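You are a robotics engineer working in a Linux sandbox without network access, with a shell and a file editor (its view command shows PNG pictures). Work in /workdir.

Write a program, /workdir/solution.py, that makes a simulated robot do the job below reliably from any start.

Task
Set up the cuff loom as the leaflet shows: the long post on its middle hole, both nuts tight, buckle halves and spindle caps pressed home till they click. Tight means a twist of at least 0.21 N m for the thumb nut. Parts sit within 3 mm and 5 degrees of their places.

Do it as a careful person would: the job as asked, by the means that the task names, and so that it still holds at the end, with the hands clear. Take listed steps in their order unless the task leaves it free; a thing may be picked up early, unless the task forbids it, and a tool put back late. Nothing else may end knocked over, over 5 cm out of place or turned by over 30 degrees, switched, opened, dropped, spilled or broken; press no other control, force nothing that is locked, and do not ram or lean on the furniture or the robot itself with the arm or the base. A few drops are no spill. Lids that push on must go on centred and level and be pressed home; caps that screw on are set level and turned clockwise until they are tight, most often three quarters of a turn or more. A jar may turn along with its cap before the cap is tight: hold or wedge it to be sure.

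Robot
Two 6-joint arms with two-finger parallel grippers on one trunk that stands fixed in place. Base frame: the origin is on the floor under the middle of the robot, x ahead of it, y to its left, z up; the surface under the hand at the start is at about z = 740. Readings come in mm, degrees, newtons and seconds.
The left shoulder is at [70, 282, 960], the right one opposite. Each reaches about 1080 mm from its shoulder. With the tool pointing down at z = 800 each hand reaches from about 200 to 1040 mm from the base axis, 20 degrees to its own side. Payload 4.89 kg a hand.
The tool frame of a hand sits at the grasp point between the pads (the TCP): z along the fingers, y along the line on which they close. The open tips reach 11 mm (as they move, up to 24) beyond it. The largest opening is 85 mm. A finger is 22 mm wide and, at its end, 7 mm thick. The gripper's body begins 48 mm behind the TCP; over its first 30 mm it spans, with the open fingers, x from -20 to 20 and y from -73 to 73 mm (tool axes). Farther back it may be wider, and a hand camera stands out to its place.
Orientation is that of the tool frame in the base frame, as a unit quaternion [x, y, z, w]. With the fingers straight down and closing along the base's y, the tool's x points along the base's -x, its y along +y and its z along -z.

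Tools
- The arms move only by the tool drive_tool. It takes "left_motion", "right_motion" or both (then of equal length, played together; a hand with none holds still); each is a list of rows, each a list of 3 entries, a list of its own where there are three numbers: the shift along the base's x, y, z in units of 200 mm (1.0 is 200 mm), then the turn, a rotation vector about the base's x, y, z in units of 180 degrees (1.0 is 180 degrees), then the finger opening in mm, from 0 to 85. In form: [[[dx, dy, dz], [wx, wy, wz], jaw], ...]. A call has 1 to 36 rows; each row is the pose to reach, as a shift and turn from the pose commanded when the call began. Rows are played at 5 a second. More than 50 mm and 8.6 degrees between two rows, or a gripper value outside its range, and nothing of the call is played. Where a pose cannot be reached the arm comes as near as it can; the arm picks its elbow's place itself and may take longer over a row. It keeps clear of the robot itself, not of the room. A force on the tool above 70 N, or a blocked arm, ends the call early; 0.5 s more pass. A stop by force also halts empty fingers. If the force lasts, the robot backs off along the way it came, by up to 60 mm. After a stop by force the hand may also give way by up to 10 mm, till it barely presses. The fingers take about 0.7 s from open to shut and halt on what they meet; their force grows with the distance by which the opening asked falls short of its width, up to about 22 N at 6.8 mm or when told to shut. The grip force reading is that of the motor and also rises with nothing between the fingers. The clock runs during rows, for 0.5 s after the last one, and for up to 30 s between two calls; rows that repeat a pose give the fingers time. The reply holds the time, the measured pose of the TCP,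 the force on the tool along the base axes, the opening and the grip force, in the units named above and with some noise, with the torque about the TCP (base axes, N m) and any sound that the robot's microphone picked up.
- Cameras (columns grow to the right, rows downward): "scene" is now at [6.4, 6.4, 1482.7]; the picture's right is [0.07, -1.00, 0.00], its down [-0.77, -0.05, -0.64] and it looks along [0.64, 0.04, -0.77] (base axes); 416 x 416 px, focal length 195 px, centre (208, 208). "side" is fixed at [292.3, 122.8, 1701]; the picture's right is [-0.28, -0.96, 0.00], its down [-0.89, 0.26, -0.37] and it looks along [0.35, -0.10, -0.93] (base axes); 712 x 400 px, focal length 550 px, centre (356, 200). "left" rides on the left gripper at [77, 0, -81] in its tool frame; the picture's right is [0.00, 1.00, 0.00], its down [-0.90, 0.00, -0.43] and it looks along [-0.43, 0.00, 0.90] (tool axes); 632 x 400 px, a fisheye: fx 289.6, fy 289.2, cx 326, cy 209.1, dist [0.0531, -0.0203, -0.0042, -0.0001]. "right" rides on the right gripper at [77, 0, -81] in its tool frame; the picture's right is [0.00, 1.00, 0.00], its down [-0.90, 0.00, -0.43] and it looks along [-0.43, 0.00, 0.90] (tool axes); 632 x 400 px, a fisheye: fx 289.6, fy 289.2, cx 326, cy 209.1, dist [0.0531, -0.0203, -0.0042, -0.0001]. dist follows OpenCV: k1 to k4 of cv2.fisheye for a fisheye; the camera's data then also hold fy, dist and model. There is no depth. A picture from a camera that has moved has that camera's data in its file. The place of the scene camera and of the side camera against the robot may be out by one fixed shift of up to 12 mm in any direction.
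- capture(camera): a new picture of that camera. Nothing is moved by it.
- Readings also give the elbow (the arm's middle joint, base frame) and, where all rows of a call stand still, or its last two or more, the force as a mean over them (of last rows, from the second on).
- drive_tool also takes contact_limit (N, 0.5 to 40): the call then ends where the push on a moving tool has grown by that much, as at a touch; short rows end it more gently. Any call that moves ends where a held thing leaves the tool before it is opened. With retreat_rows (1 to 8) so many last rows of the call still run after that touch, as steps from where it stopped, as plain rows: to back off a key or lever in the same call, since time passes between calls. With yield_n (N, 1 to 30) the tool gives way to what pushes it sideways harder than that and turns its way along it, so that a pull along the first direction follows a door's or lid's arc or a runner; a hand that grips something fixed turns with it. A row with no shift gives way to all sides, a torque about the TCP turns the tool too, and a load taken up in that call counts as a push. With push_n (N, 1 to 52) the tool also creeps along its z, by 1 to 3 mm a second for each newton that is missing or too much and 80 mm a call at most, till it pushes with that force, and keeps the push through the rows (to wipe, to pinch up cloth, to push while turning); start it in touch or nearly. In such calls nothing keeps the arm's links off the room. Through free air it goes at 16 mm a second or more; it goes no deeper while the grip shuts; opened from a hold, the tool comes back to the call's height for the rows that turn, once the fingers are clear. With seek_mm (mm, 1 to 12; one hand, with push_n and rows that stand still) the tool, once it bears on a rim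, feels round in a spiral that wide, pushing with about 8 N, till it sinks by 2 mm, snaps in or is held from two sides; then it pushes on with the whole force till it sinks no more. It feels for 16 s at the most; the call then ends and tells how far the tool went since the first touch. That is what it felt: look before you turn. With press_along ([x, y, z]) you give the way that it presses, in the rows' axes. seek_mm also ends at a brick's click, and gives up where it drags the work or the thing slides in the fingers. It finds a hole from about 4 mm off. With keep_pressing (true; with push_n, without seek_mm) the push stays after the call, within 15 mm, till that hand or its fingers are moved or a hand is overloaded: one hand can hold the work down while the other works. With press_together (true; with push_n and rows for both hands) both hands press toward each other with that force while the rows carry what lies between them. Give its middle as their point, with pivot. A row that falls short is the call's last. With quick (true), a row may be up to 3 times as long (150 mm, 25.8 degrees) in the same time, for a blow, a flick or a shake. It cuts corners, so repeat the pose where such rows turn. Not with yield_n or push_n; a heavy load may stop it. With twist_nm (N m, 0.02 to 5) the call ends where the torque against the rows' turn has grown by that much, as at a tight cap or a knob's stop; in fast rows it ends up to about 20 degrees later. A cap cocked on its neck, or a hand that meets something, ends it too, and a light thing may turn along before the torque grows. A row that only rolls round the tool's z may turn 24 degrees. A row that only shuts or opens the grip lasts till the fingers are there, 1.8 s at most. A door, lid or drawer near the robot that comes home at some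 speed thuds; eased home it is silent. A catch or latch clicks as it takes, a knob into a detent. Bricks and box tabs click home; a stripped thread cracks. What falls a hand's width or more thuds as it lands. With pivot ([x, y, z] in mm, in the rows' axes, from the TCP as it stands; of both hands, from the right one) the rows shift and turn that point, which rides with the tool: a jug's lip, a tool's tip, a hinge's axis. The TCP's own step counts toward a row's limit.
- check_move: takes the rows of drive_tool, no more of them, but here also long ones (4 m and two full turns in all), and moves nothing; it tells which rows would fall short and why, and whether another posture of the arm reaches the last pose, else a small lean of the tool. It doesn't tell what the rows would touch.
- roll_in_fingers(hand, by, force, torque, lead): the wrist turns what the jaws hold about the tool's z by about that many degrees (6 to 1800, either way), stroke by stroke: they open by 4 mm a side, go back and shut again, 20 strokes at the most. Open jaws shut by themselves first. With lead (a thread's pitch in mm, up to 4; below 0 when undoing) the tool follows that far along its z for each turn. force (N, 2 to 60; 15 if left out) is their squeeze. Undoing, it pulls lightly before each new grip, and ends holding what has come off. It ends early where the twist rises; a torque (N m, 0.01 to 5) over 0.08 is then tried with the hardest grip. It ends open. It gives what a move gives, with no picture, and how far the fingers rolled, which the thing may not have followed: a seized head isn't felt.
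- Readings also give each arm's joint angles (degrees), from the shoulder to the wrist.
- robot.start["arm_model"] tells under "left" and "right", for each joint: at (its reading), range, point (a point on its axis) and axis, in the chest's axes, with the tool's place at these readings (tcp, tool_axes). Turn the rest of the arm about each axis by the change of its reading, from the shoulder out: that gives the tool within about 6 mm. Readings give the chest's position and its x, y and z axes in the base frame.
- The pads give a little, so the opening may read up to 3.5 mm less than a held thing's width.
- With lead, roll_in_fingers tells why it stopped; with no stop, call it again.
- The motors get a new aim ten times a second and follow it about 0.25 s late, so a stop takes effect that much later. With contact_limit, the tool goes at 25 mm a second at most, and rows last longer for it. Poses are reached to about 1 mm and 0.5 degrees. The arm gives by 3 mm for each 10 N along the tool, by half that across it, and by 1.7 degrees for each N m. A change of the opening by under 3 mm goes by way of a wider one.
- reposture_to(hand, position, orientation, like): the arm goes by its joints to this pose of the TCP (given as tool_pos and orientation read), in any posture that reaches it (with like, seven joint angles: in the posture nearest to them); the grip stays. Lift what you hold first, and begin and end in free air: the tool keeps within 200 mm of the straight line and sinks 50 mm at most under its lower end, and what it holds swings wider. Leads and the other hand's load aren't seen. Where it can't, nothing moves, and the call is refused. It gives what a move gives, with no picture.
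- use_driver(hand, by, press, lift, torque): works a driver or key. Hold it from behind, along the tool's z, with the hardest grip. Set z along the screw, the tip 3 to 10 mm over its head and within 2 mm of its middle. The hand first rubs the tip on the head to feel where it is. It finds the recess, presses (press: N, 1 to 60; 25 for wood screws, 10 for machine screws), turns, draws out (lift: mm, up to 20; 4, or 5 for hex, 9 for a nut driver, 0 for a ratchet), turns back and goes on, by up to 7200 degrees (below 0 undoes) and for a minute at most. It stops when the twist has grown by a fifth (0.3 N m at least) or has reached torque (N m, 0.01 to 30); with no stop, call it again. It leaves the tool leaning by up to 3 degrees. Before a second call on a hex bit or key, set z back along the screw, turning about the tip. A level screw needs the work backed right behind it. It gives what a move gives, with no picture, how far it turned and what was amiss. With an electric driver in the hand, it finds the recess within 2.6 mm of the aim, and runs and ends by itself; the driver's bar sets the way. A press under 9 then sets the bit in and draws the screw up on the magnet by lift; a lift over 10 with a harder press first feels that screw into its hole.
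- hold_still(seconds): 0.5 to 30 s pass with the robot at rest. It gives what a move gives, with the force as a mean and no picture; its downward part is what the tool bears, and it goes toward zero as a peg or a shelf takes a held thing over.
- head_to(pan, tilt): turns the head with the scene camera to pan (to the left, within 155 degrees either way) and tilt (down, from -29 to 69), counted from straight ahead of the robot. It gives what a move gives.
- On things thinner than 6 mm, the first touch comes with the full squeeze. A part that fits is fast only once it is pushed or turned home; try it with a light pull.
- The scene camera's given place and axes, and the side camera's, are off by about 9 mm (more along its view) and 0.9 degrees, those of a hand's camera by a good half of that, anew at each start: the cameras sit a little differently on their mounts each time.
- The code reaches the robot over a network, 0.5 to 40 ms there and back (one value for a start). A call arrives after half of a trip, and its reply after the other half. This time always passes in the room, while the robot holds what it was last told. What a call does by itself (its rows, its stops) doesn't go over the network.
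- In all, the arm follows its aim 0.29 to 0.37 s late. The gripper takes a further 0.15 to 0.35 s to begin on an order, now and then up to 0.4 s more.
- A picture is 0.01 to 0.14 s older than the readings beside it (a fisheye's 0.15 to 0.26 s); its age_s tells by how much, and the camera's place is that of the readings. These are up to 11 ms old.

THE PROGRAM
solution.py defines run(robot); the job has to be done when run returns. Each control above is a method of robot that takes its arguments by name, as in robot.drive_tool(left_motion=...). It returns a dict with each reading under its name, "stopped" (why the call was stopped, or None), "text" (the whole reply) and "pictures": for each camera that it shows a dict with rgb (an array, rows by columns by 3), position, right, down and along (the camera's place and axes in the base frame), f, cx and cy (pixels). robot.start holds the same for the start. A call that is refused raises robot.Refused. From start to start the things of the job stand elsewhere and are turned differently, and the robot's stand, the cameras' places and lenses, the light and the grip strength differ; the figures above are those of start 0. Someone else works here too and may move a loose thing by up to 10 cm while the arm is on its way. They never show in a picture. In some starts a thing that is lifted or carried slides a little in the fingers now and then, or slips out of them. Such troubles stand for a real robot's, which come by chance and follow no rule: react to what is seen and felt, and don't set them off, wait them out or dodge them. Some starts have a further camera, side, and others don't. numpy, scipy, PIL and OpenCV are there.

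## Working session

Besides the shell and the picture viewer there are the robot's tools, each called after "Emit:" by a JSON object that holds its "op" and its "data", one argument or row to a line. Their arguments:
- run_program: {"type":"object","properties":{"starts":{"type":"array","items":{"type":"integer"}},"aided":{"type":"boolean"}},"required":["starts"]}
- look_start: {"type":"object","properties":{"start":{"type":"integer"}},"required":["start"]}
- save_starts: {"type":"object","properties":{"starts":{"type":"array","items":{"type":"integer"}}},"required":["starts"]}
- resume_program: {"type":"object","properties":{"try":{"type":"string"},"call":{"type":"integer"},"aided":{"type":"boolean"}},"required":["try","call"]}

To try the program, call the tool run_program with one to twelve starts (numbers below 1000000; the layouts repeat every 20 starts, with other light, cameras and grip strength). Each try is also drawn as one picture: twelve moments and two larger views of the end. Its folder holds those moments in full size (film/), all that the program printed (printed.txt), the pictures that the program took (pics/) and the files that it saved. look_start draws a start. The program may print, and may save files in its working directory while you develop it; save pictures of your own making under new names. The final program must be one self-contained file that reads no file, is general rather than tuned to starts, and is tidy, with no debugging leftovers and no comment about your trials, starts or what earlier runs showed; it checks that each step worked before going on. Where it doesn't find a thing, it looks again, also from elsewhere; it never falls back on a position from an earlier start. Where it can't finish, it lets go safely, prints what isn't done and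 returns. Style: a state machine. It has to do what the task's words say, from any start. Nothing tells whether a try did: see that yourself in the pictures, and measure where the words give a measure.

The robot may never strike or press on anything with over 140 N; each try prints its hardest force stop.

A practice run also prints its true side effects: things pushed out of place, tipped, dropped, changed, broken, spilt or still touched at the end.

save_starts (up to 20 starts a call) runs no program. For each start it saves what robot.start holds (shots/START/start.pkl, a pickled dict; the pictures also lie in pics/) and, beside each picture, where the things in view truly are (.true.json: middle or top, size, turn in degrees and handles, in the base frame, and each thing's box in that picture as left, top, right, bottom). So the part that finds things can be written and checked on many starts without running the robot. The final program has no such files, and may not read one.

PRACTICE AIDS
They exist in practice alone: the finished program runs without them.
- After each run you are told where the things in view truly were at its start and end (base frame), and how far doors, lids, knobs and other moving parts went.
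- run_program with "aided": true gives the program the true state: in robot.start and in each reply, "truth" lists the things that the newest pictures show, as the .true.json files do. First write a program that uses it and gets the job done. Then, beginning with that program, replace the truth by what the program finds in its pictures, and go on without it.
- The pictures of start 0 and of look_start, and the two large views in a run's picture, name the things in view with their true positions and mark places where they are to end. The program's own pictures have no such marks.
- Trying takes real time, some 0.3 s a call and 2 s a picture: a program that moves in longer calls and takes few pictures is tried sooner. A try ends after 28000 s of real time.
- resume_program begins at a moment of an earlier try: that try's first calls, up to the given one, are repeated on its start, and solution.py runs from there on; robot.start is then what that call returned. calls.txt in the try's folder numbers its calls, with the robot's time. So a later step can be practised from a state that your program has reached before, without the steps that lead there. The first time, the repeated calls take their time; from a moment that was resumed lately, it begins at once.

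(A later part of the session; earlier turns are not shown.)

Emit:
{"op": "run_program", "data": {
  "starts": [112,113,114,115,116,117,118,119,137,128]
}}

```text
start 112: the program ran to its end; ended at 772 s after 259 calls; force stops 0; side effects: none; picture: runs/027_start112/film.png
truly, at the start (base frame, mm): cuff loom bed middle [579.0, 61.0, 761.0], turned -85.0 degrees; short post middle [721.0, -130.0, 770.0], turned 81.0 degrees; long post middle [735.0, 174.0, 770.0], turned -81.0 degrees; bobbin spindle middle [798.0, 76.0, 781.0], turned 90.0 degrees; orange bobbin middle [817.0, 218.0, 762.0], turned 115.0 degrees; bobbin spindle middle [798.0, 24.0, 781.0], turned 90.0 degrees; green bobbin middle [704.0, -227.0, 762.0], turned -176.0 degrees; red buckle tongue middle [625.0, -263.0, 746.0], turned -20.0 degrees; red buckle socket middle [571.0, 371.0, 746.0], turned -166.0 degrees; thumb nut middle [740.0, 300.0, 747.0], turned -165.0 degrees; thumb nut middle [553.0, -228.0, 747.0], turned -129.0 degrees; spindle cap middle [651.0, 316.0, 749.0], turned -160.0 degrees; spindle cap middle [811.0, -86.0, 749.0], turned -170.0 degrees; pin block middle [623.0, -360.0, 752.0], turned -78.0 degrees; guide plate middle [728.0, -350.0, 745.0], turned -98.0 degrees; ball post middle [743.0, -435.0, 756.0], turned -90.0 degrees
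truly, at the end (base frame, mm): cuff loom bed middle [578.0, 60.0, 761.0], turned -85.0 degrees; short post middle [533.0, 215.0, 788.0], turned -86.0 degrees; long post middle [558.0, -74.0, 788.0], turned 87.0 degrees; bobbin spindle middle [617.0, 109.0, 782.0], turned 85.0 degrees; orange bobbin middle [617.0, 108.0, 784.0], turned 108.0 degrees; bobbin spindle middle [625.0, 19.0, 782.0], turned 85.0 degrees; green bobbin middle [626.0, 19.0, 784.0], turned 179.0 degrees; red buckle tongue middle [537.0, 175.0, 812.0], turned -174.0 degrees; red buckle socket middle [552.0, -10.0, 812.0], turned 143.0 degrees; thumb nut middle [531.0, 242.0, 773.0], turned 94.0 degrees; thumb nut middle [561.0, -107.0, 773.0], turned -63.0 degrees; spindle cap middle [617.0, 109.0, 818.0], turned -165.0 degrees; spindle cap middle [625.0, 19.0, 818.0], turned -165.0 degrees; pink tier middle [398.0, 530.0, 761.0], turned -103.0 degrees; purple sample bracelet middle [522.0, 527.0, 749.0], turned 132.0 degrees; yellow sample bracelet middle [406.0, 653.0, 749.0], turned -128.0 degrees
short post: done
long post: done
nut of the short post: done
nut of the long post: done
buckle tongue: done
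buckle socket: done
spindle of the orange bobbin: done
spindle of the green bobbin: done
orange bobbin: done
green bobbin: done
cap of the orange bobbin: done
cap of the green bobbin: done

start 113: the program ran to its end; ended at 993 s after 351 calls; force stops 0; side effects: none; picture: runs/027_start113/film.png
truly, at the start (base frame, mm): cuff loom bed middle [554.0, -50.0, 761.0], turned -90.0 degrees; short post middle [619.0, -208.0, 770.0], turned 93.0 degrees; long post middle [644.0, 176.0, 770.0], turned -89.0 degrees; bobbin spindle middle [698.0, -24.0, 781.0], turned 90.0 degrees; orange bobbin middle [717.0, 55.0, 762.0], turned -35.0 degrees; bobbin spindle middle [698.0, -76.0, 781.0], turned 90.0 degrees; green bobbin middle [722.0, -138.0, 762.0], turned -36.0 degrees; red buckle tongue middle [496.0, -334.0, 746.0], turned -5.0 degrees; red buckle socket middle [480.0, 231.0, 746.0], turned -168.0 degrees; thumb nut middle [337.0, -6.0, 747.0], turned -122.0 degrees; thumb nut middle [739.0, -300.0, 747.0], turned -152.0 degrees; spindle cap middle [777.0, 157.0, 749.0], turned 74.0 degrees; spindle cap middle [670.0, -217.0, 749.0], turned 0.0 degrees; guide plate middle [628.0, -450.0, 745.0], turned -98.0 degrees; ball post middle [643.0, -535.0, 756.0], turned -90.0 degrees; knot frame leaflet middle [817.0, -610.0, 873.0], turned -90.0 degrees
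truly, at the end (base frame, mm): cuff loom bed middle [554.0, -50.0, 761.0], turned -90.0 degrees; short post middle [522.0, 108.0, 788.0], turned -90.0 degrees; long post middle [523.0, -182.0, 788.0], turned 84.0 degrees; bobbin spindle middle [597.0, -95.0, 782.0], turned 90.0 degrees; orange bobbin middle [597.0, -5.0, 784.0], turned -33.0 degrees; bobbin spindle middle [597.0, -5.0, 782.0], turned 90.0 degrees; green bobbin middle [597.0, -95.0, 784.0], turned -35.0 degrees; red buckle tongue middle [522.0, 67.0, 812.0], turned -177.0 degrees; red buckle socket middle [523.0, -118.0, 813.0], turned 174.0 degrees; thumb nut middle [522.0, 135.0, 773.0], turned 135.0 degrees; thumb nut middle [523.0, -215.0, 773.0], turned -93.0 degrees; spindle cap middle [597.0, -95.0, 818.0], turned 95.0 degrees; spindle cap middle [597.0, -5.0, 818.0], turned 0.0 degrees; teal tier middle [443.0, 550.0, 761.0], turned -86.0 degrees; purple sample bracelet middle [422.0, 427.0, 749.0], turned 132.0 degrees; pin block middle [523.0, -460.0, 752.0], turned -78.0 degrees
short post: the part slipped out of the fingers
short post: done
long post: the part slipped out of the fingers
long post: done
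nut of the short post: done
nut of the long post: done
buckle tongue: done
buckle socket: the part slipped out of the fingers
buckle socket: stopped 4.3 mm short of its place
buckle socket: done
spindle of the orange bobbin: done
spindle of the green bobbin: done
orange bobbin: done
green bobbin: done
cap of the orange bobbin: done
cap of the green bobbin: done

start 114: the program ran to its end; ended at 770 s after 260 calls; force stops 0; side effects: none; picture: runs/027_start114/film.png
truly, at the start (base frame, mm): cuff loom bed middle [553.0, 100.0, 761.0], turned -88.0 degrees; short post middle [678.0, -71.0, 770.0], turned 81.0 degrees; long post middle [684.0, 312.0, 770.0], turned -101.0 degrees; bobbin spindle middle [748.0, 126.0, 781.0], turned 90.0 degrees; orange bobbin middle [767.0, 440.0, 762.0], turned 168.0 degrees; bobbin spindle middle [748.0, 74.0, 781.0], turned 90.0 degrees; green bobbin middle [801.0, -106.0, 762.0], turned 176.0 degrees; red buckle tongue middle [495.0, -207.0, 746.0], turned 3.0 degrees; red buckle socket middle [512.0, 415.0, 746.0], turned 156.0 degrees; thumb nut middle [766.0, 308.0, 747.0], turned -40.0 degrees; thumb nut middle [665.0, -234.0, 747.0], turned 165.0 degrees; spindle cap middle [672.0, 160.0, 749.0], turned 145.0 degrees; spindle cap middle [691.0, -173.0, 749.0], turned 127.0 degrees; guide plate middle [678.0, -300.0, 745.0], turned -98.0 degrees; ball post middle [693.0, -385.0, 756.0], turned -90.0 degrees; pin block middle [573.0, -310.0, 752.0], turned -78.0 degrees
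truly, at the end (base frame, mm): cuff loom bed middle [552.0, 100.0, 761.0], turned -88.0 degrees; short post middle [516.0, 258.0, 788.0], turned -86.0 degrees; long post middle [525.0, -32.0, 788.0], turned 84.0 degrees; bobbin spindle middle [594.0, 146.0, 782.0], turned 92.0 degrees; orange bobbin middle [594.0, 146.0, 784.0], turned 169.0 degrees; bobbin spindle middle [597.0, 57.0, 782.0], turned 92.0 degrees; green bobbin middle [597.0, 57.0, 784.0], turned 177.0 degrees; red buckle tongue middle [517.0, 217.0, 812.0], turned -1.0 degrees; red buckle socket middle [523.0, 32.0, 812.0], turned -175.0 degrees; thumb nut middle [515.0, 284.0, 773.0], turned -148.0 degrees; thumb nut middle [526.0, -66.0, 773.0], turned -80.0 degrees; spindle cap middle [594.0, 146.0, 818.0], turned 146.0 degrees; spindle cap middle [597.0, 57.0, 818.0], turned 128.0 degrees; frame pin middle [565.0, -592.0, 801.0], turned 90.0 degrees; purple sample bracelet middle [472.0, 577.0, 749.0], turned 132.0 degrees; pink tier middle [348.0, 580.0, 761.0], turned -103.0 degrees
short post: done
long post: done
nut of the short post: done
nut of the long post: done
buckle tongue: done
buckle socket: done
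spindle of the orange bobbin: done
spindle of the green bobbin: done
orange bobbin: done
green bobbin: done
cap of the orange bobbin: done
cap of the green bobbin: done

start 115: the program ran to its end; ended at 1156 s after 436 calls; force stops 0; side effects: none; picture: runs/027_start115/film.png
truly, at the start (base frame, mm): cuff loom bed middle [482.0, 50.0, 761.0], turned -92.0 degrees; short post middle [617.0, -50.0, 770.0], turned 89.0 degrees; long post middle [680.0, 199.0, 770.0], turned -110.0 degrees; bobbin spindle middle [698.0, 76.0, 781.0], turned 90.0 degrees; orange bobbin middle [654.0, 316.0, 762.0], turned -8.0 degrees; bobbin spindle middle [698.0, 24.0, 781.0], turned 90.0 degrees; green bobbin middle [731.0, -152.0, 762.0], turned 123.0 degrees; red buckle tongue middle [545.0, -236.0, 746.0], turned -35.0 degrees; red buckle socket middle [561.0, 336.0, 746.0], turned 170.0 degrees; thumb nut middle [403.0, 417.0, 747.0], turned 28.0 degrees; thumb nut middle [416.0, -246.0, 747.0], turned -126.0 degrees; spindle cap middle [442.0, 308.0, 749.0], turned 55.0 degrees; spindle cap middle [684.0, -87.0, 749.0], turned -144.0 degrees; white sample bracelet middle [544.0, 523.0, 749.0], turned -58.0 degrees; purple sample bracelet middle [422.0, 527.0, 749.0], turned 132.0 degrees; pin block middle [523.0, -360.0, 752.0], turned -78.0 degrees
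truly, at the end (base frame, mm): cuff loom bed middle [480.0, 50.0, 761.0], turned -92.0 degrees; short post middle [455.0, 209.0, 788.0], turned -89.0 degrees; long post middle [445.0, -81.0, 788.0], turned 78.0 degrees; bobbin spindle middle [526.0, 94.0, 782.0], turned 89.0 degrees; orange bobbin middle [526.0, 94.0, 784.0], turned -10.0 degrees; bobbin spindle middle [522.0, 4.0, 782.0], turned 88.0 degrees; green bobbin middle [522.0, 5.0, 784.0], turned 120.0 degrees; red buckle tongue middle [453.0, 169.0, 812.0], turned -4.0 degrees; red buckle socket middle [447.0, -16.0, 812.0], turned 21.0 degrees; thumb nut middle [455.0, 236.0, 773.0], turned -91.0 degrees; thumb nut middle [443.0, -114.0, 773.0], turned -62.0 degrees; spindle cap middle [526.0, 94.0, 818.0], turned -18.0 degrees; spindle cap middle [522.0, 4.0, 818.0], turned -146.0 degrees; frame pin middle [515.0, -642.0, 801.0], turned 90.0 degrees; purple sample bracelet middle [422.0, 527.0, 749.0], turned 132.0 degrees; frame pin middle [550.0, -661.0, 801.0], turned 90.0 degrees
short post: stopped 3.4 mm short of its place
short post: stopped 3.3 mm short of its place
short post: stopped 3.1 mm short of its place
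short post: stopped 2.9 mm short of its place
short post: it doesn't go on
short post: stopped 3.6 mm short of its place
short post: stopped 3.3 mm short of its place
short post: stopped 3.8 mm short of its place
short post: it doesn't go on
short post: stopped 2.1 mm short of its place
short post: stopped 2.3 mm short of its place
short post: stopped 2.0 mm short of its place
short post: done
long post: done
nut of the short post: done
nut of the long post: done
buckle tongue: done
buckle socket: done
spindle of the orange bobbin: done
spindle of the green bobbin: done
orange bobbin: done
green bobbin: done
cap of the orange bobbin: done
cap of the green bobbin: done

start 116: the program ran to its end; ended at 790 s after 274 calls; force stops 0; side effects: none; picture: runs/027_start116/film.png
truly, at the start (base frame, mm): cuff loom bed middle [578.0, 90.0, 761.0], turned -74.0 degrees; short post middle [754.0, -48.0, 770.0], turned 92.0 degrees; long post middle [720.0, 285.0, 770.0], turned -95.0 degrees; bobbin spindle middle [798.0, 126.0, 781.0], turned 90.0 degrees; orange bobbin middle [801.0, 319.0, 762.0], turned 74.0 degrees; bobbin spindle middle [798.0, 74.0, 781.0], turned 90.0 degrees; green bobbin middle [838.0, -193.0, 762.0], turned 123.0 degrees; red buckle tongue middle [527.0, -184.0, 746.0], turned -26.0 degrees; red buckle socket middle [637.0, 386.0, 746.0], turned -172.0 degrees; thumb nut middle [836.0, 407.0, 747.0], turned 70.0 degrees; thumb nut middle [749.0, -204.0, 747.0], turned 16.0 degrees; spindle cap middle [745.0, 389.0, 749.0], turned -121.0 degrees; spindle cap middle [775.0, 212.0, 749.0], turned -13.0 degrees; white sample bracelet middle [644.0, 573.0, 749.0], turned -58.0 degrees; purple sample bracelet middle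 [522.0, 577.0, 749.0], turned 132.0 degrees; pin block middle [623.0, -310.0, 752.0], turned -78.0 degrees
truly, at the end (base frame, mm): cuff loom bed middle [578.0, 90.0, 761.0], turned -74.0 degrees; short post middle [503.0, 233.0, 788.0], turned -71.0 degrees; long post middle [585.0, -45.0, 788.0], turned 100.0 degrees; bobbin spindle middle [607.0, 145.0, 782.0], turned 86.0 degrees; orange bobbin middle [607.0, 145.0, 784.0], turned 70.0 degrees; bobbin spindle middle [633.0, 59.0, 782.0], turned 87.0 degrees; green bobbin middle [632.0, 59.0, 784.0], turned 119.0 degrees; red buckle tongue middle [515.0, 194.0, 812.0], turned -163.0 degrees; red buckle socket middle [567.0, 17.0, 812.0], turned -158.0 degrees; thumb nut middle [495.0, 258.0, 773.0], turned -53.0 degrees; thumb nut middle [595.0, -77.0, 773.0], turned -111.0 degrees; spindle cap middle [607.0, 145.0, 818.0], turned -124.0 degrees; spindle cap middle [633.0, 59.0, 818.0], turned -16.0 degrees; pink tier middle [398.0, 580.0, 761.0], turned -103.0 degrees; purple sample bracelet middle [522.0, 577.0, 749.0], turned 132.0 degrees; frame pin middle [615.0, -592.0, 801.0], turned 90.0 degrees
short post: done
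long post: done
nut of the short post: done
nut of the long post: the fingers closed to 0 mm, not on the part
nut of the long post: done
buckle tongue: done
buckle socket: done
spindle of the orange bobbin: done
spindle of the green bobbin: done
orange bobbin: done
green bobbin: done
cap of the orange bobbin: done
cap of the green bobbin: done

start 117: the program ran to its end; ended at 823 s after 266 calls; force stops 0; side effects: none; picture: runs/027_start117/film.png
truly, at the start (base frame, mm): cuff loom bed middle [532.0, -13.0, 761.0], turned 179.0 degrees; short post middle [612.0, -190.0, 770.0], turned 117.0 degrees; long post middle [735.0, 222.0, 770.0], turned -82.0 degrees; bobbin spindle middle [798.0, 26.0, 781.0], turned 90.0 degrees; orange bobbin middle [808.0, 242.0, 762.0], turned -85.0 degrees; bobbin spindle middle [798.0, -26.0, 781.0], turned 90.0 degrees; green bobbin middle [721.0, -240.0, 762.0], turned -50.0 degrees; red buckle tongue middle [500.0, -286.0, 746.0], turned -45.0 degrees; red buckle socket middle [574.0, 305.0, 746.0], turned -155.0 degrees; thumb nut middle [543.0, 378.0, 747.0], turned 170.0 degrees; thumb nut middle [750.0, -137.0, 747.0], turned -155.0 degrees; spindle cap middle [647.0, 124.0, 749.0], turned 103.0 degrees; spindle cap middle [801.0, -321.0, 749.0], turned 8.0 degrees; pin block middle [623.0, -410.0, 752.0], turned -78.0 degrees; guide plate middle [728.0, -400.0, 745.0], turned -98.0 degrees; white sample bracelet middle [644.0, 473.0, 749.0], turned -58.0 degrees
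truly, at the end (base frame, mm): cuff loom bed middle [532.0, -13.0, 761.0], turned 179.0 degrees; short post middle [690.0, 16.0, 788.0], turned 178.0 degrees; long post middle [401.0, 19.0, 788.0], turned -5.0 degrees; bobbin spindle middle [486.0, -56.0, 782.0], turned 90.0 degrees; orange bobbin middle [576.0, -58.0, 784.0], turned -85.0 degrees; bobbin spindle middle [576.0, -58.0, 782.0], turned 89.0 degrees; green bobbin middle [487.0, -56.0, 784.0], turned -81.0 degrees; red buckle tongue middle [649.0, 16.0, 812.0], turned 94.0 degrees; red buckle socket middle [465.0, 19.0, 813.0], turned -13.0 degrees; thumb nut middle [717.0, 15.0, 773.0], turned 145.0 degrees; thumb nut middle [367.0, 20.0, 773.0], turned 178.0 degrees; spindle cap middle [576.0, -58.0, 818.0], turned 102.0 degrees; spindle cap middle [486.0, -56.0, 818.0], turned 9.0 degrees; pink tier middle [398.0, 480.0, 761.0], turned -103.0 degrees; yellow sample bracelet middle [406.0, 603.0, 749.0], turned -128.0 degrees; purple sample bracelet middle [522.0, 477.0, 749.0], turned 132.0 degrees
short post: done
long post: done
nut of the short post: done
nut of the long post: done
buckle tongue: done
buckle socket: done
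spindle of the orange bobbin: done
spindle of the green bobbin: done
orange bobbin: done
green bobbin: done
cap of the orange bobbin: done
cap of the green bobbin: done

start 118: the program ran to its end; ended at 790 s after 266 calls; force stops 0; side effects: none; picture: runs/027_start118/film.png
truly, at the start (base frame, mm): cuff loom bed middle [654.0, -50.0, 761.0], turned -90.0 degrees; short post middle [748.0, -188.0, 770.0], turned 89.0 degrees; long post middle [764.0, 110.0, 770.0], turned -72.0 degrees; bobbin spindle middle [798.0, -24.0, 781.0], turned 90.0 degrees; orange bobbin middle [705.0, 270.0, 762.0], turned 89.0 degrees; bobbin spindle middle [798.0, -76.0, 781.0], turned 90.0 degrees; green bobbin middle [823.0, -154.0, 762.0], turned -22.0 degrees; red buckle tongue middle [693.0, -316.0, 746.0], turned 5.0 degrees; red buckle socket middle [507.0, 238.0, 746.0], turned -156.0 degrees; thumb nut middle [844.0, 205.0, 747.0], turned -9.0 degrees; thumb nut middle [734.0, -374.0, 747.0], turned 87.0 degrees; spindle cap middle [468.0, 4.0, 749.0], turned 11.0 degrees; spindle cap middle [816.0, -278.0, 749.0], turned 5.0 degrees; white sample bracelet middle [644.0, 423.0, 749.0], turned -58.0 degrees; purple sample bracelet middle [522.0, 427.0, 749.0], turned 132.0 degrees; pin block middle [623.0, -460.0, 752.0], turned -78.0 degrees
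truly, at the end (base frame, mm): cuff loom bed middle [654.0, -50.0, 761.0], turned -90.0 degrees; short post middle [623.0, 108.0, 788.0], turned -89.0 degrees; long post middle [623.0, -182.0, 788.0], turned 83.0 degrees; bobbin spindle middle [698.0, -95.0, 782.0], turned 89.0 degrees; orange bobbin middle [698.0, -5.0, 784.0], turned 88.0 degrees; bobbin spindle middle [698.0, -5.0, 782.0], turned 90.0 degrees; green bobbin middle [697.0, -94.0, 784.0], turned -22.0 degrees; red buckle tongue middle [623.0, 67.0, 812.0], turned -176.0 degrees; red buckle socket middle [623.0, -117.0, 813.0], turned 40.0 degrees; thumb nut middle [623.0, 135.0, 773.0], turned -124.0 degrees; thumb nut middle [623.0, -215.0, 773.0], turned 161.0 degrees; spindle cap middle [698.0, -5.0, 818.0], turned 11.0 degrees; spindle cap middle [698.0, -95.0, 818.0], turned 5.0 degrees; yellow sample bracelet middle [406.0, 553.0, 749.0], turned -128.0 degrees; teal tier middle [543.0, 550.0, 761.0], turned -86.0 degrees; pink tier middle [398.0, 430.0, 761.0], turned -103.0 degrees
short post: done
long post: done
nut of the short post: done
nut of the long post: done
buckle tongue: done
buckle socket: done
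spindle of the orange bobbin: done
spindle of the green bobbin: done
orange bobbin: done
green bobbin: done
cap of the orange bobbin: done
cap of the green bobbin: done

start 119: the program ran to its end; ended at 843 s after 275 calls; force stops 0; side effects: none; picture: runs/027_start119/film.png
truly, at the start (base frame, mm): cuff loom bed middle [554.0, -50.0, 761.0], turned -90.0 degrees; short post middle [675.0, -162.0, 770.0], turned 103.0 degrees; long post middle [669.0, 82.0, 770.0], turned -74.0 degrees; bobbin spindle middle [698.0, -24.0, 781.0], turned 90.0 degrees; orange bobbin middle [703.0, -259.0, 762.0], turned -129.0 degrees; bobbin spindle middle [698.0, -76.0, 781.0], turned 90.0 degrees; green bobbin middle [419.0, -64.0, 762.0], turned 22.0 degrees; red buckle tongue middle [528.0, -331.0, 746.0], turned -37.0 degrees; red buckle socket middle [469.0, 270.0, 746.0], turned 171.0 degrees; thumb nut middle [743.0, 300.0, 747.0], turned 53.0 degrees; thumb nut middle [358.0, -143.0, 747.0], turned -175.0 degrees; spindle cap middle [735.0, -174.0, 749.0], turned 25.0 degrees; spindle cap middle [395.0, -285.0, 749.0], turned 68.0 degrees; guide plate middle [628.0, -450.0, 745.0], turned -98.0 degrees; pin block middle [523.0, -460.0, 752.0], turned -78.0 degrees; white sample bracelet middle [544.0, 423.0, 749.0], turned -58.0 degrees
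truly, at the end (base frame, mm): cuff loom bed middle [554.0, -50.0, 761.0], turned -90.0 degrees; short post middle [523.0, 107.0, 788.0], turned -91.0 degrees; long post middle [522.0, -182.0, 788.0], turned 86.0 degrees; bobbin spindle middle [597.0, -95.0, 782.0], turned 90.0 degrees; orange bobbin middle [598.0, -5.0, 784.0], turned -119.0 degrees; bobbin spindle middle [598.0, -5.0, 782.0], turned 90.0 degrees; green bobbin middle [597.0, -95.0, 784.0], turned 23.0 degrees; red buckle tongue middle [523.0, 67.0, 812.0], turned -1.0 degrees; red buckle socket middle [522.0, -118.0, 813.0], turned 23.0 degrees; thumb nut middle [523.0, 135.0, 773.0], turned -56.0 degrees; thumb nut middle [522.0, -215.0, 773.0], turned -110.0 degrees; spindle cap middle [597.0, -95.0, 818.0], turned 25.0 degrees; spindle cap middle [598.0, -5.0, 818.0], turned 68.0 degrees; teal tier middle [443.0, 550.0, 761.0], turned -86.0 degrees; purple sample bracelet middle [422.0, 427.0, 749.0], turned 132.0 degrees; pin block middle [523.0, -460.0, 752.0], turned -78.0 degrees
short post: done
long post: done
nut of the short post: done
nut of the long post: done
buckle tongue: done
buckle socket: done
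spindle of the orange bobbin: done
spindle of the green bobbin: done
orange bobbin: done
green bobbin: done
cap of the orange bobbin: done
cap of the green bobbin: done

start 137: the program ran to its end; ended at 1039 s after 360 calls; force stops 0; side effects: none; picture: runs/027_start137/film.png
truly, at the start (base frame, mm): cuff loom bed middle [532.0, -13.0, 761.0], turned 179.0 degrees; short post middle [612.0, -190.0, 770.0], turned 117.0 degrees; long post middle [735.0, 222.0, 770.0], turned -82.0 degrees; bobbin spindle middle [798.0, 26.0, 781.0], turned 90.0 degrees; orange bobbin middle [808.0, 242.0, 762.0], turned -85.0 degrees; bobbin spindle middle [798.0, -26.0, 781.0], turned 90.0 degrees; green bobbin middle [721.0, -240.0, 762.0], turned -50.0 degrees; red buckle tongue middle [500.0, -286.0, 746.0], turned -45.0 degrees; red buckle socket middle [574.0, 305.0, 746.0], turned -155.0 degrees; thumb nut middle [543.0, 378.0, 747.0], turned 170.0 degrees; thumb nut middle [750.0, -137.0, 747.0], turned -155.0 degrees; spindle cap middle [647.0, 124.0, 749.0], turned 103.0 degrees; spindle cap middle [801.0, -321.0, 749.0], turned 8.0 degrees; pin block middle [623.0, -410.0, 752.0], turned -78.0 degrees; guide plate middle [728.0, -400.0, 745.0], turned -98.0 degrees; ball post middle [743.0, -485.0, 756.0], turned -90.0 degrees
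truly, at the end (base frame, mm): cuff loom bed middle [532.0, -13.0, 761.0], turned 179.0 degrees; short post middle [691.0, 16.0, 788.0], turned 179.0 degrees; long post middle [401.0, 21.0, 788.0], turned 0.0 degrees; bobbin spindle middle [486.0, -56.0, 782.0], turned 77.0 degrees; orange bobbin middle [577.0, -58.0, 784.0], turned -86.0 degrees; bobbin spindle middle [576.0, -57.0, 782.0], turned 89.0 degrees; green bobbin middle [487.0, -57.0, 784.0], turned -11.0 degrees; red buckle tongue middle [650.0, 16.0, 812.0], turned 86.0 degrees; red buckle socket middle [466.0, 20.0, 813.0], turned -84.0 degrees; thumb nut middle [717.0, 15.0, 773.0], turned 147.0 degrees; thumb nut middle [367.0, 21.0, 773.0], turned -179.0 degrees; spindle cap middle [576.0, -57.0, 818.0], turned 102.0 degrees; spindle cap middle [486.0, -56.0, 818.0], turned 26.0 degrees; pink tier middle [398.0, 480.0, 761.0], turned -103.0 degrees; yellow sample bracelet middle [406.0, 603.0, 749.0], turned -128.0 degrees; purple sample bracelet middle [522.0, 477.0, 749.0], turned 132.0 degrees
short post: the part slipped out of the fingers
short post: the fingers closed to 0 mm, not on the part
short post: done
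long post: the part slipped out of the fingers
long post: done
nut of the short post: done
nut of the long post: done
buckle tongue: the part slipped out of the fingers
buckle tongue: done
buckle socket: done
spindle of the orange bobbin: done
spindle of the green bobbin: done
orange bobbin: done
green bobbin: done
cap of the orange bobbin: done
cap of the green bobbin: done

start 128: the program ran to its end; ended at 831 s after 281 calls; force stops 0; side effects: none; picture: runs/027_start128/film.png
truly, at the start (base frame, mm): cuff loom bed middle [554.0, -50.0, 761.0], turned -90.0 degrees; short post middle [621.0, -247.0, 770.0], turned 85.0 degrees; long post middle [669.0, 121.0, 770.0], turned -92.0 degrees; bobbin spindle middle [698.0, -24.0, 781.0], turned 90.0 degrees; orange bobbin middle [428.0, 194.0, 762.0], turned 113.0 degrees; bobbin spindle middle [698.0, -76.0, 781.0], turned 90.0 degrees; green bobbin middle [749.0, -266.0, 762.0], turned -164.0 degrees; red buckle tongue middle [523.0, -324.0, 746.0], turned -17.0 degrees; red buckle socket middle [525.0, 269.0, 746.0], turned -155.0 degrees; thumb nut middle [592.0, 259.0, 747.0], turned -3.0 degrees; thumb nut middle [423.0, -163.0, 747.0], turned 37.0 degrees; spindle cap middle [753.0, 71.0, 749.0], turned -55.0 degrees; spindle cap middle [311.0, -179.0, 749.0], turned 14.0 degrees; white sample bracelet middle [544.0, 423.0, 749.0], turned -58.0 degrees; guide plate middle [628.0, -450.0, 745.0], turned -98.0 degrees; pin block middle [523.0, -460.0, 752.0], turned -78.0 degrees
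truly, at the end (base frame, mm): cuff loom bed middle [554.0, -50.0, 761.0], turned -90.0 degrees; short post middle [522.0, 108.0, 788.0], turned -87.0 degrees; long post middle [523.0, -182.0, 788.0], turned 86.0 degrees; bobbin spindle middle [597.0, -95.0, 782.0], turned 90.0 degrees; orange bobbin middle [597.0, -5.0, 784.0], turned 113.0 degrees; bobbin spindle middle [597.0, -5.0, 782.0], turned 98.0 degrees; green bobbin middle [597.0, -95.0, 784.0], turned -162.0 degrees; red buckle tongue middle [523.0, 67.0, 812.0], turned -1.0 degrees; red buckle socket middle [522.0, -118.0, 812.0], turned -160.0 degrees; thumb nut middle [522.0, 135.0, 773.0], turned -119.0 degrees; thumb nut middle [523.0, -215.0, 773.0], turned 100.0 degrees; spindle cap middle [597.0, -95.0, 818.0], turned -55.0 degrees; spindle cap middle [597.0, -5.0, 818.0], turned 34.0 degrees; teal tier middle [443.0, 550.0, 761.0], turned -86.0 degrees; pin block middle [523.0, -460.0, 752.0], turned -78.0 degrees; purple sample bracelet middle [422.0, 427.0, 749.0], turned 132.0 degrees
short post: the fingers closed to 0 mm, not on the part
short post: done
long post: done
nut of the short post: done
nut of the long post: done
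buckle tongue: done
buckle socket: done
spindle of the orange bobbin: done
spindle of the green bobbin: done
orange bobbin: done
green bobbin: done
cap of the orange bobbin: done
cap of the green bobbin: done
```

```bash
cd /workdir; ls runs/027_start115 runs/027_start115/pics | head -80; head -c 6000 runs/027_start115/calls.txt
```

```text
runs/027_start115:
calls.txt
film
film.png
pics
printed.txt
solution.py

runs/027_start115/pics:
000_left.json
000_left.png
000_right.json
000_right.png
000_scene.json
000_scene.png
000_side.json
000_side.png
004_left.json
004_left.png
006_left.json
006_left.png
011_right.json
011_right.png
013_right.json
013_right.png
016_right.json
016_right.png
018_right.json
018_right.png
021_right.json
021_right.png
026_left.json
026_left.png
028_left.json
028_left.png
031_left.json
031_left.png
034_left.json
034_left.png
042_left.json
042_left.png
062_left.json
062_left.png
084_left.json
084_left.png
096_left.json
096_left.png
110_left.json
110_left.png
117_right.json
117_right.png
119_right.json
119_right.png
121_right.json
121_right.png
125_left.json
125_left.png
132_left.json
132_left.png
151_left.json
151_left.png
162_left.json
162_left.png
173_left.json
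173_left.png
187_left.json
187_left.png
194_right.json
194_right.png
196_right.json
196_right.png
198_right.json
198_right.png
201_left.json
201_left.png
208_left.json
208_left.png
221_left.json
221_left.png
232_left.json
1 4.9 s drive_tool
2 9.4 s drive_tool
3 9.5 s capture
4 13.0 s drive_tool
5 13.0 s capture
6 17.9 s drive_tool
7 23.2 s drive_tool
8 23.2 s capture
9 26.7 s drive_tool
10 26.8 s capture
11 33.5 s drive_tool
12 33.5 s capture
13 37.8 s drive_tool
14 37.9 s capture
15 43.6 s drive_tool
16 43.6 s capture
17 49.5 s drive_tool
18 54.8 s drive_tool
19 54.8 s capture
20 59.1 s drive_tool
21 59.2 s capture
22 64.9 s drive_tool
23 64.9 s capture
24 87.6 s drive_tool
25 87.7 s capture
26 89.5 s drive_tool
27 95.8 s drive_tool
28 97.8 s drive_tool
29 99.9 s drive_tool
30 104.2 s drive_tool
31 104.2 s capture
32 105.9 s drive_tool
33 109.3 s drive_tool
34 111.5 s drive_tool
35 113.0 s drive_tool
36 114.7 s drive_tool
37 116.0 s drive_tool
38 118.0 s drive_tool
39 119.5 s drive_tool
40 121.8 s drive_tool
41 124.4 s drive_tool
42 126.2 s drive_tool
43 128.1 s drive_tool
44 130.8 s drive_tool
45 132.2 s drive_tool
46 134.6 s drive_tool
47 134.6 s capture
48 136.1 s drive_tool
49 139.6 s drive_tool
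50 141.4 s drive_tool
51 142.9 s drive_tool
52 144.8 s drive_tool
53 146.3 s drive_tool
54 148.1 s drive_tool
55 149.6 s drive_tool
56 151.9 s drive_tool
57 153.4 s drive_tool
58 155.7 s drive_tool
59 157.9 s drive_tool
60 159.8 s drive_tool
61 161.9 s drive_tool
62 164.6 s drive_tool
63 166.0 s drive_tool
64 168.4 s drive_tool
65 168.4 s capture
66 169.8 s drive_tool
67 173.3 s drive_tool
68 175.6 s drive_tool
69 178.2 s drive_tool
70 180.0 s drive_tool
71 181.9 s drive_tool
72 184.6 s drive_tool
73 186.1 s drive_tool
74 188.4 s drive_tool
75 188.5 s capture
76 189.9 s drive_tool
77 193.4 s drive_tool
78 195.7 s drive_tool
79 198.2 s drive_tool
80 200.1 s drive_tool
81 202.0 s drive_tool
82 204.9 s drive_tool
83 206.3 s drive_tool
84 207.4 s hold_still
85 208.5 s drive_tool
86 213.6 s drive_tool
87 213.6 s capture
88 219.7 s drive_tool
89 222.6 s drive_tool
90 224.7 s drive_tool
91 231.0 s drive_tool
92 235.9 s drive_tool
93 235.9 s capture
94 239.4 s drive_tool
95 239.4 s capture
96 242.9 s drive_tool
97 243.0 s capture
98 249.3 s drive_tool
99 256.0 s drive_tool
100 256.0 s capture
101 257.9 s drive_tool
102 264.0 s drive_tool
103 266.1 s drive_tool
104 268.0 s drive_tool
105 272.5 s drive_tool
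106 272.5 s capture
107 274.3 s drive_tool
108 278.2 s drive_tool
109 280.1 s drive_tool
110 281.6 s drive_tool
111 283.4 s drive_tool
112 284.9 s drive_tool
113 286.9 s drive_tool
114 288.2 s drive_tool
115 290.1 s drive_tool
116 291.6 s drive_tool
117 293.5 s drive_tool
118 295.0 s drive_tool
119 296.8 s drive_tool
120 298.3 s drive_tool
121 299.8 s drive_tool
122 302.3 s drive_tool
123 302.3 s capture
124 303.8 s drive_tool
125 307.3 s drive_tool
126 309.6 s drive_tool
127 312.1 s drive_tool
128 313.9 s drive_tool
129 315.6 s drive_tool
130 318.3 s drive_tool
131 319.8 s drive_tool
132 322.1 s drive_tool
133 322.1 s capture
134 323.9 s drive_tool
135 327.4 s drive_tool
136 329.7 s drive_tool
137 332.3 s drive_tool
138 334.0 s drive_tool
139 335.9 s drive_tool
140 338.6 s drive_tool
141 340.1 s drive_tool
142 342.6 s drive_tool
143 342.6 s capture
144 344.4 s drive_tool
145 347.8 s drive_tool
146 350.1 s drive_tool
147 352.5 s drive_tool
148 354.3 s drive_tool
149 356.2 s drive_tool
150 358.9 s drive_tool
151 360.4 s drive_tool
152 361.4 s hold_still
153 362.5 s drive_tool
154 367.6 s drive_tool
155 367.6 s capture
156 373.6 s drive_tool
157 375.9 s drive_tool
158 378.0 s drive_tool
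159 384.3 s drive_tool
160 389.2 s drive_tool
161 389.2 s capture
162 392.8 s drive_tool
163 392.8 s capture
164 396.3 s drive_tool
165 396.3 s capture
166 402.3 s drive_tool
167 409.0 s drive_tool
168 409.0 s capture
169 410.2 s drive_tool
170 416.3 s drive_tool
171 418.5 s drive_tool
172 420.6 s drive_tool
173 425.1 s drive_tool
174 425.1 s capture
175 426.9 s drive_tool
176 430.6 s drive_tool
177 432.5 s drive_tool
178 434.0 s drive_tool
179 436.3 s drive_tool
180 438.9 s drive_tool
181 440.7 s drive_tool
182 442.5 s drive_tool
183 445.4 s drive_tool
184 446.9 s drive_tool
185 449.2 s drive_tool
186 449.2 s capture
187 450.6 s drive_tool
188 454.1 s drive_tool
189 456.4 s drive_tool
190 458.9 s drive_tool
191 460.8 s drive_tool
192 462.7 s drive_tool
193 465.6 s drive_tool
194 467.1 s drive_tool
195 469.4 s drive_tool
196 469.4 s capture
197 470.8 s drive_tool
198 474.3 s drive_tool
199 476.6 s drive_tool
200 479.2 s drive_tool
201 481.0 s drive_tool
202 483.0 s drive_tool
203 485.9 s drive_tool
204 487.4 s drive_tool
205 489.7 s drive_tool
206 489.7 s capture
207 491.1 s drive_tool
208 494.6 s drive_tool
209 496.7 s drive_tool
210 498.2 s drive_tool
211 500.2 s drive_tool
212 501.7 s drive_tool
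213 503.6 s drive_tool
214 505.1 s drive_tool
215 507.4 s drive_tool
216 510.0 s drive_tool
217 511.3 s drive_tool
218 513.6 s drive_tool
219 513.6 s capture
220 521.1 s drive_tool
221 521.1 s capture
222 523.0 s drive_tool
223 529.1 s drive_tool
224 531.3 s drive_tool
225 533.2 s drive_tool
226 538.3 s drive_tool
227 538.3 s capture
228 539.7 s drive_tool
229 543.1 s drive_tool
230 545.4 s drive_tool
231 548.6 s drive_tool
232 549.9 s drive_tool
233 552.2 s drive_tool
234 552.2 s capture
235 557.3 s drive_tool
236 557.3 s capture
237 558.5 s drive_tool
238 564.2 s drive_tool
239 565.5 s drive_tool
240 567.4 s drive_tool
241 571.9 s drive_tool
242 571.9 s capture
243 573.3 s drive_tool
244 576.8 s drive_tool
245 579.5 s drive_tool
246 580.8 s drive_tool
247 582.1 s drive_tool
248 584.2 s drive_tool
249 595.1 s drive_tool
250 596.2 s drive_tool
251 607.7 s drive_tool
252 608.8 s drive_tool
253 620.3 s drive_tool
254 621.4 s drive_tool
255 632.3 s drive_tool
256 633.4 s drive_tool
257 644.5 s drive_tool
258 645.6 s drive_tool
259 656.5 s drive_tool
260 657.5 s drive_tool
261 668.5 s drive_tool
262 669.5 s drive_tool
263 679.2 s drive_tool
264 680.1 s drive_tool
265 683.4 s drive_tool
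266 696.6 s roll_in_fingers
267 698.2 s drive_tool
268 699.9 s drive_tool
269 700.8 s drive_tool
270 702.9 s drive_tool
271 702.9 s capture
272 708.0 s drive_tool
```

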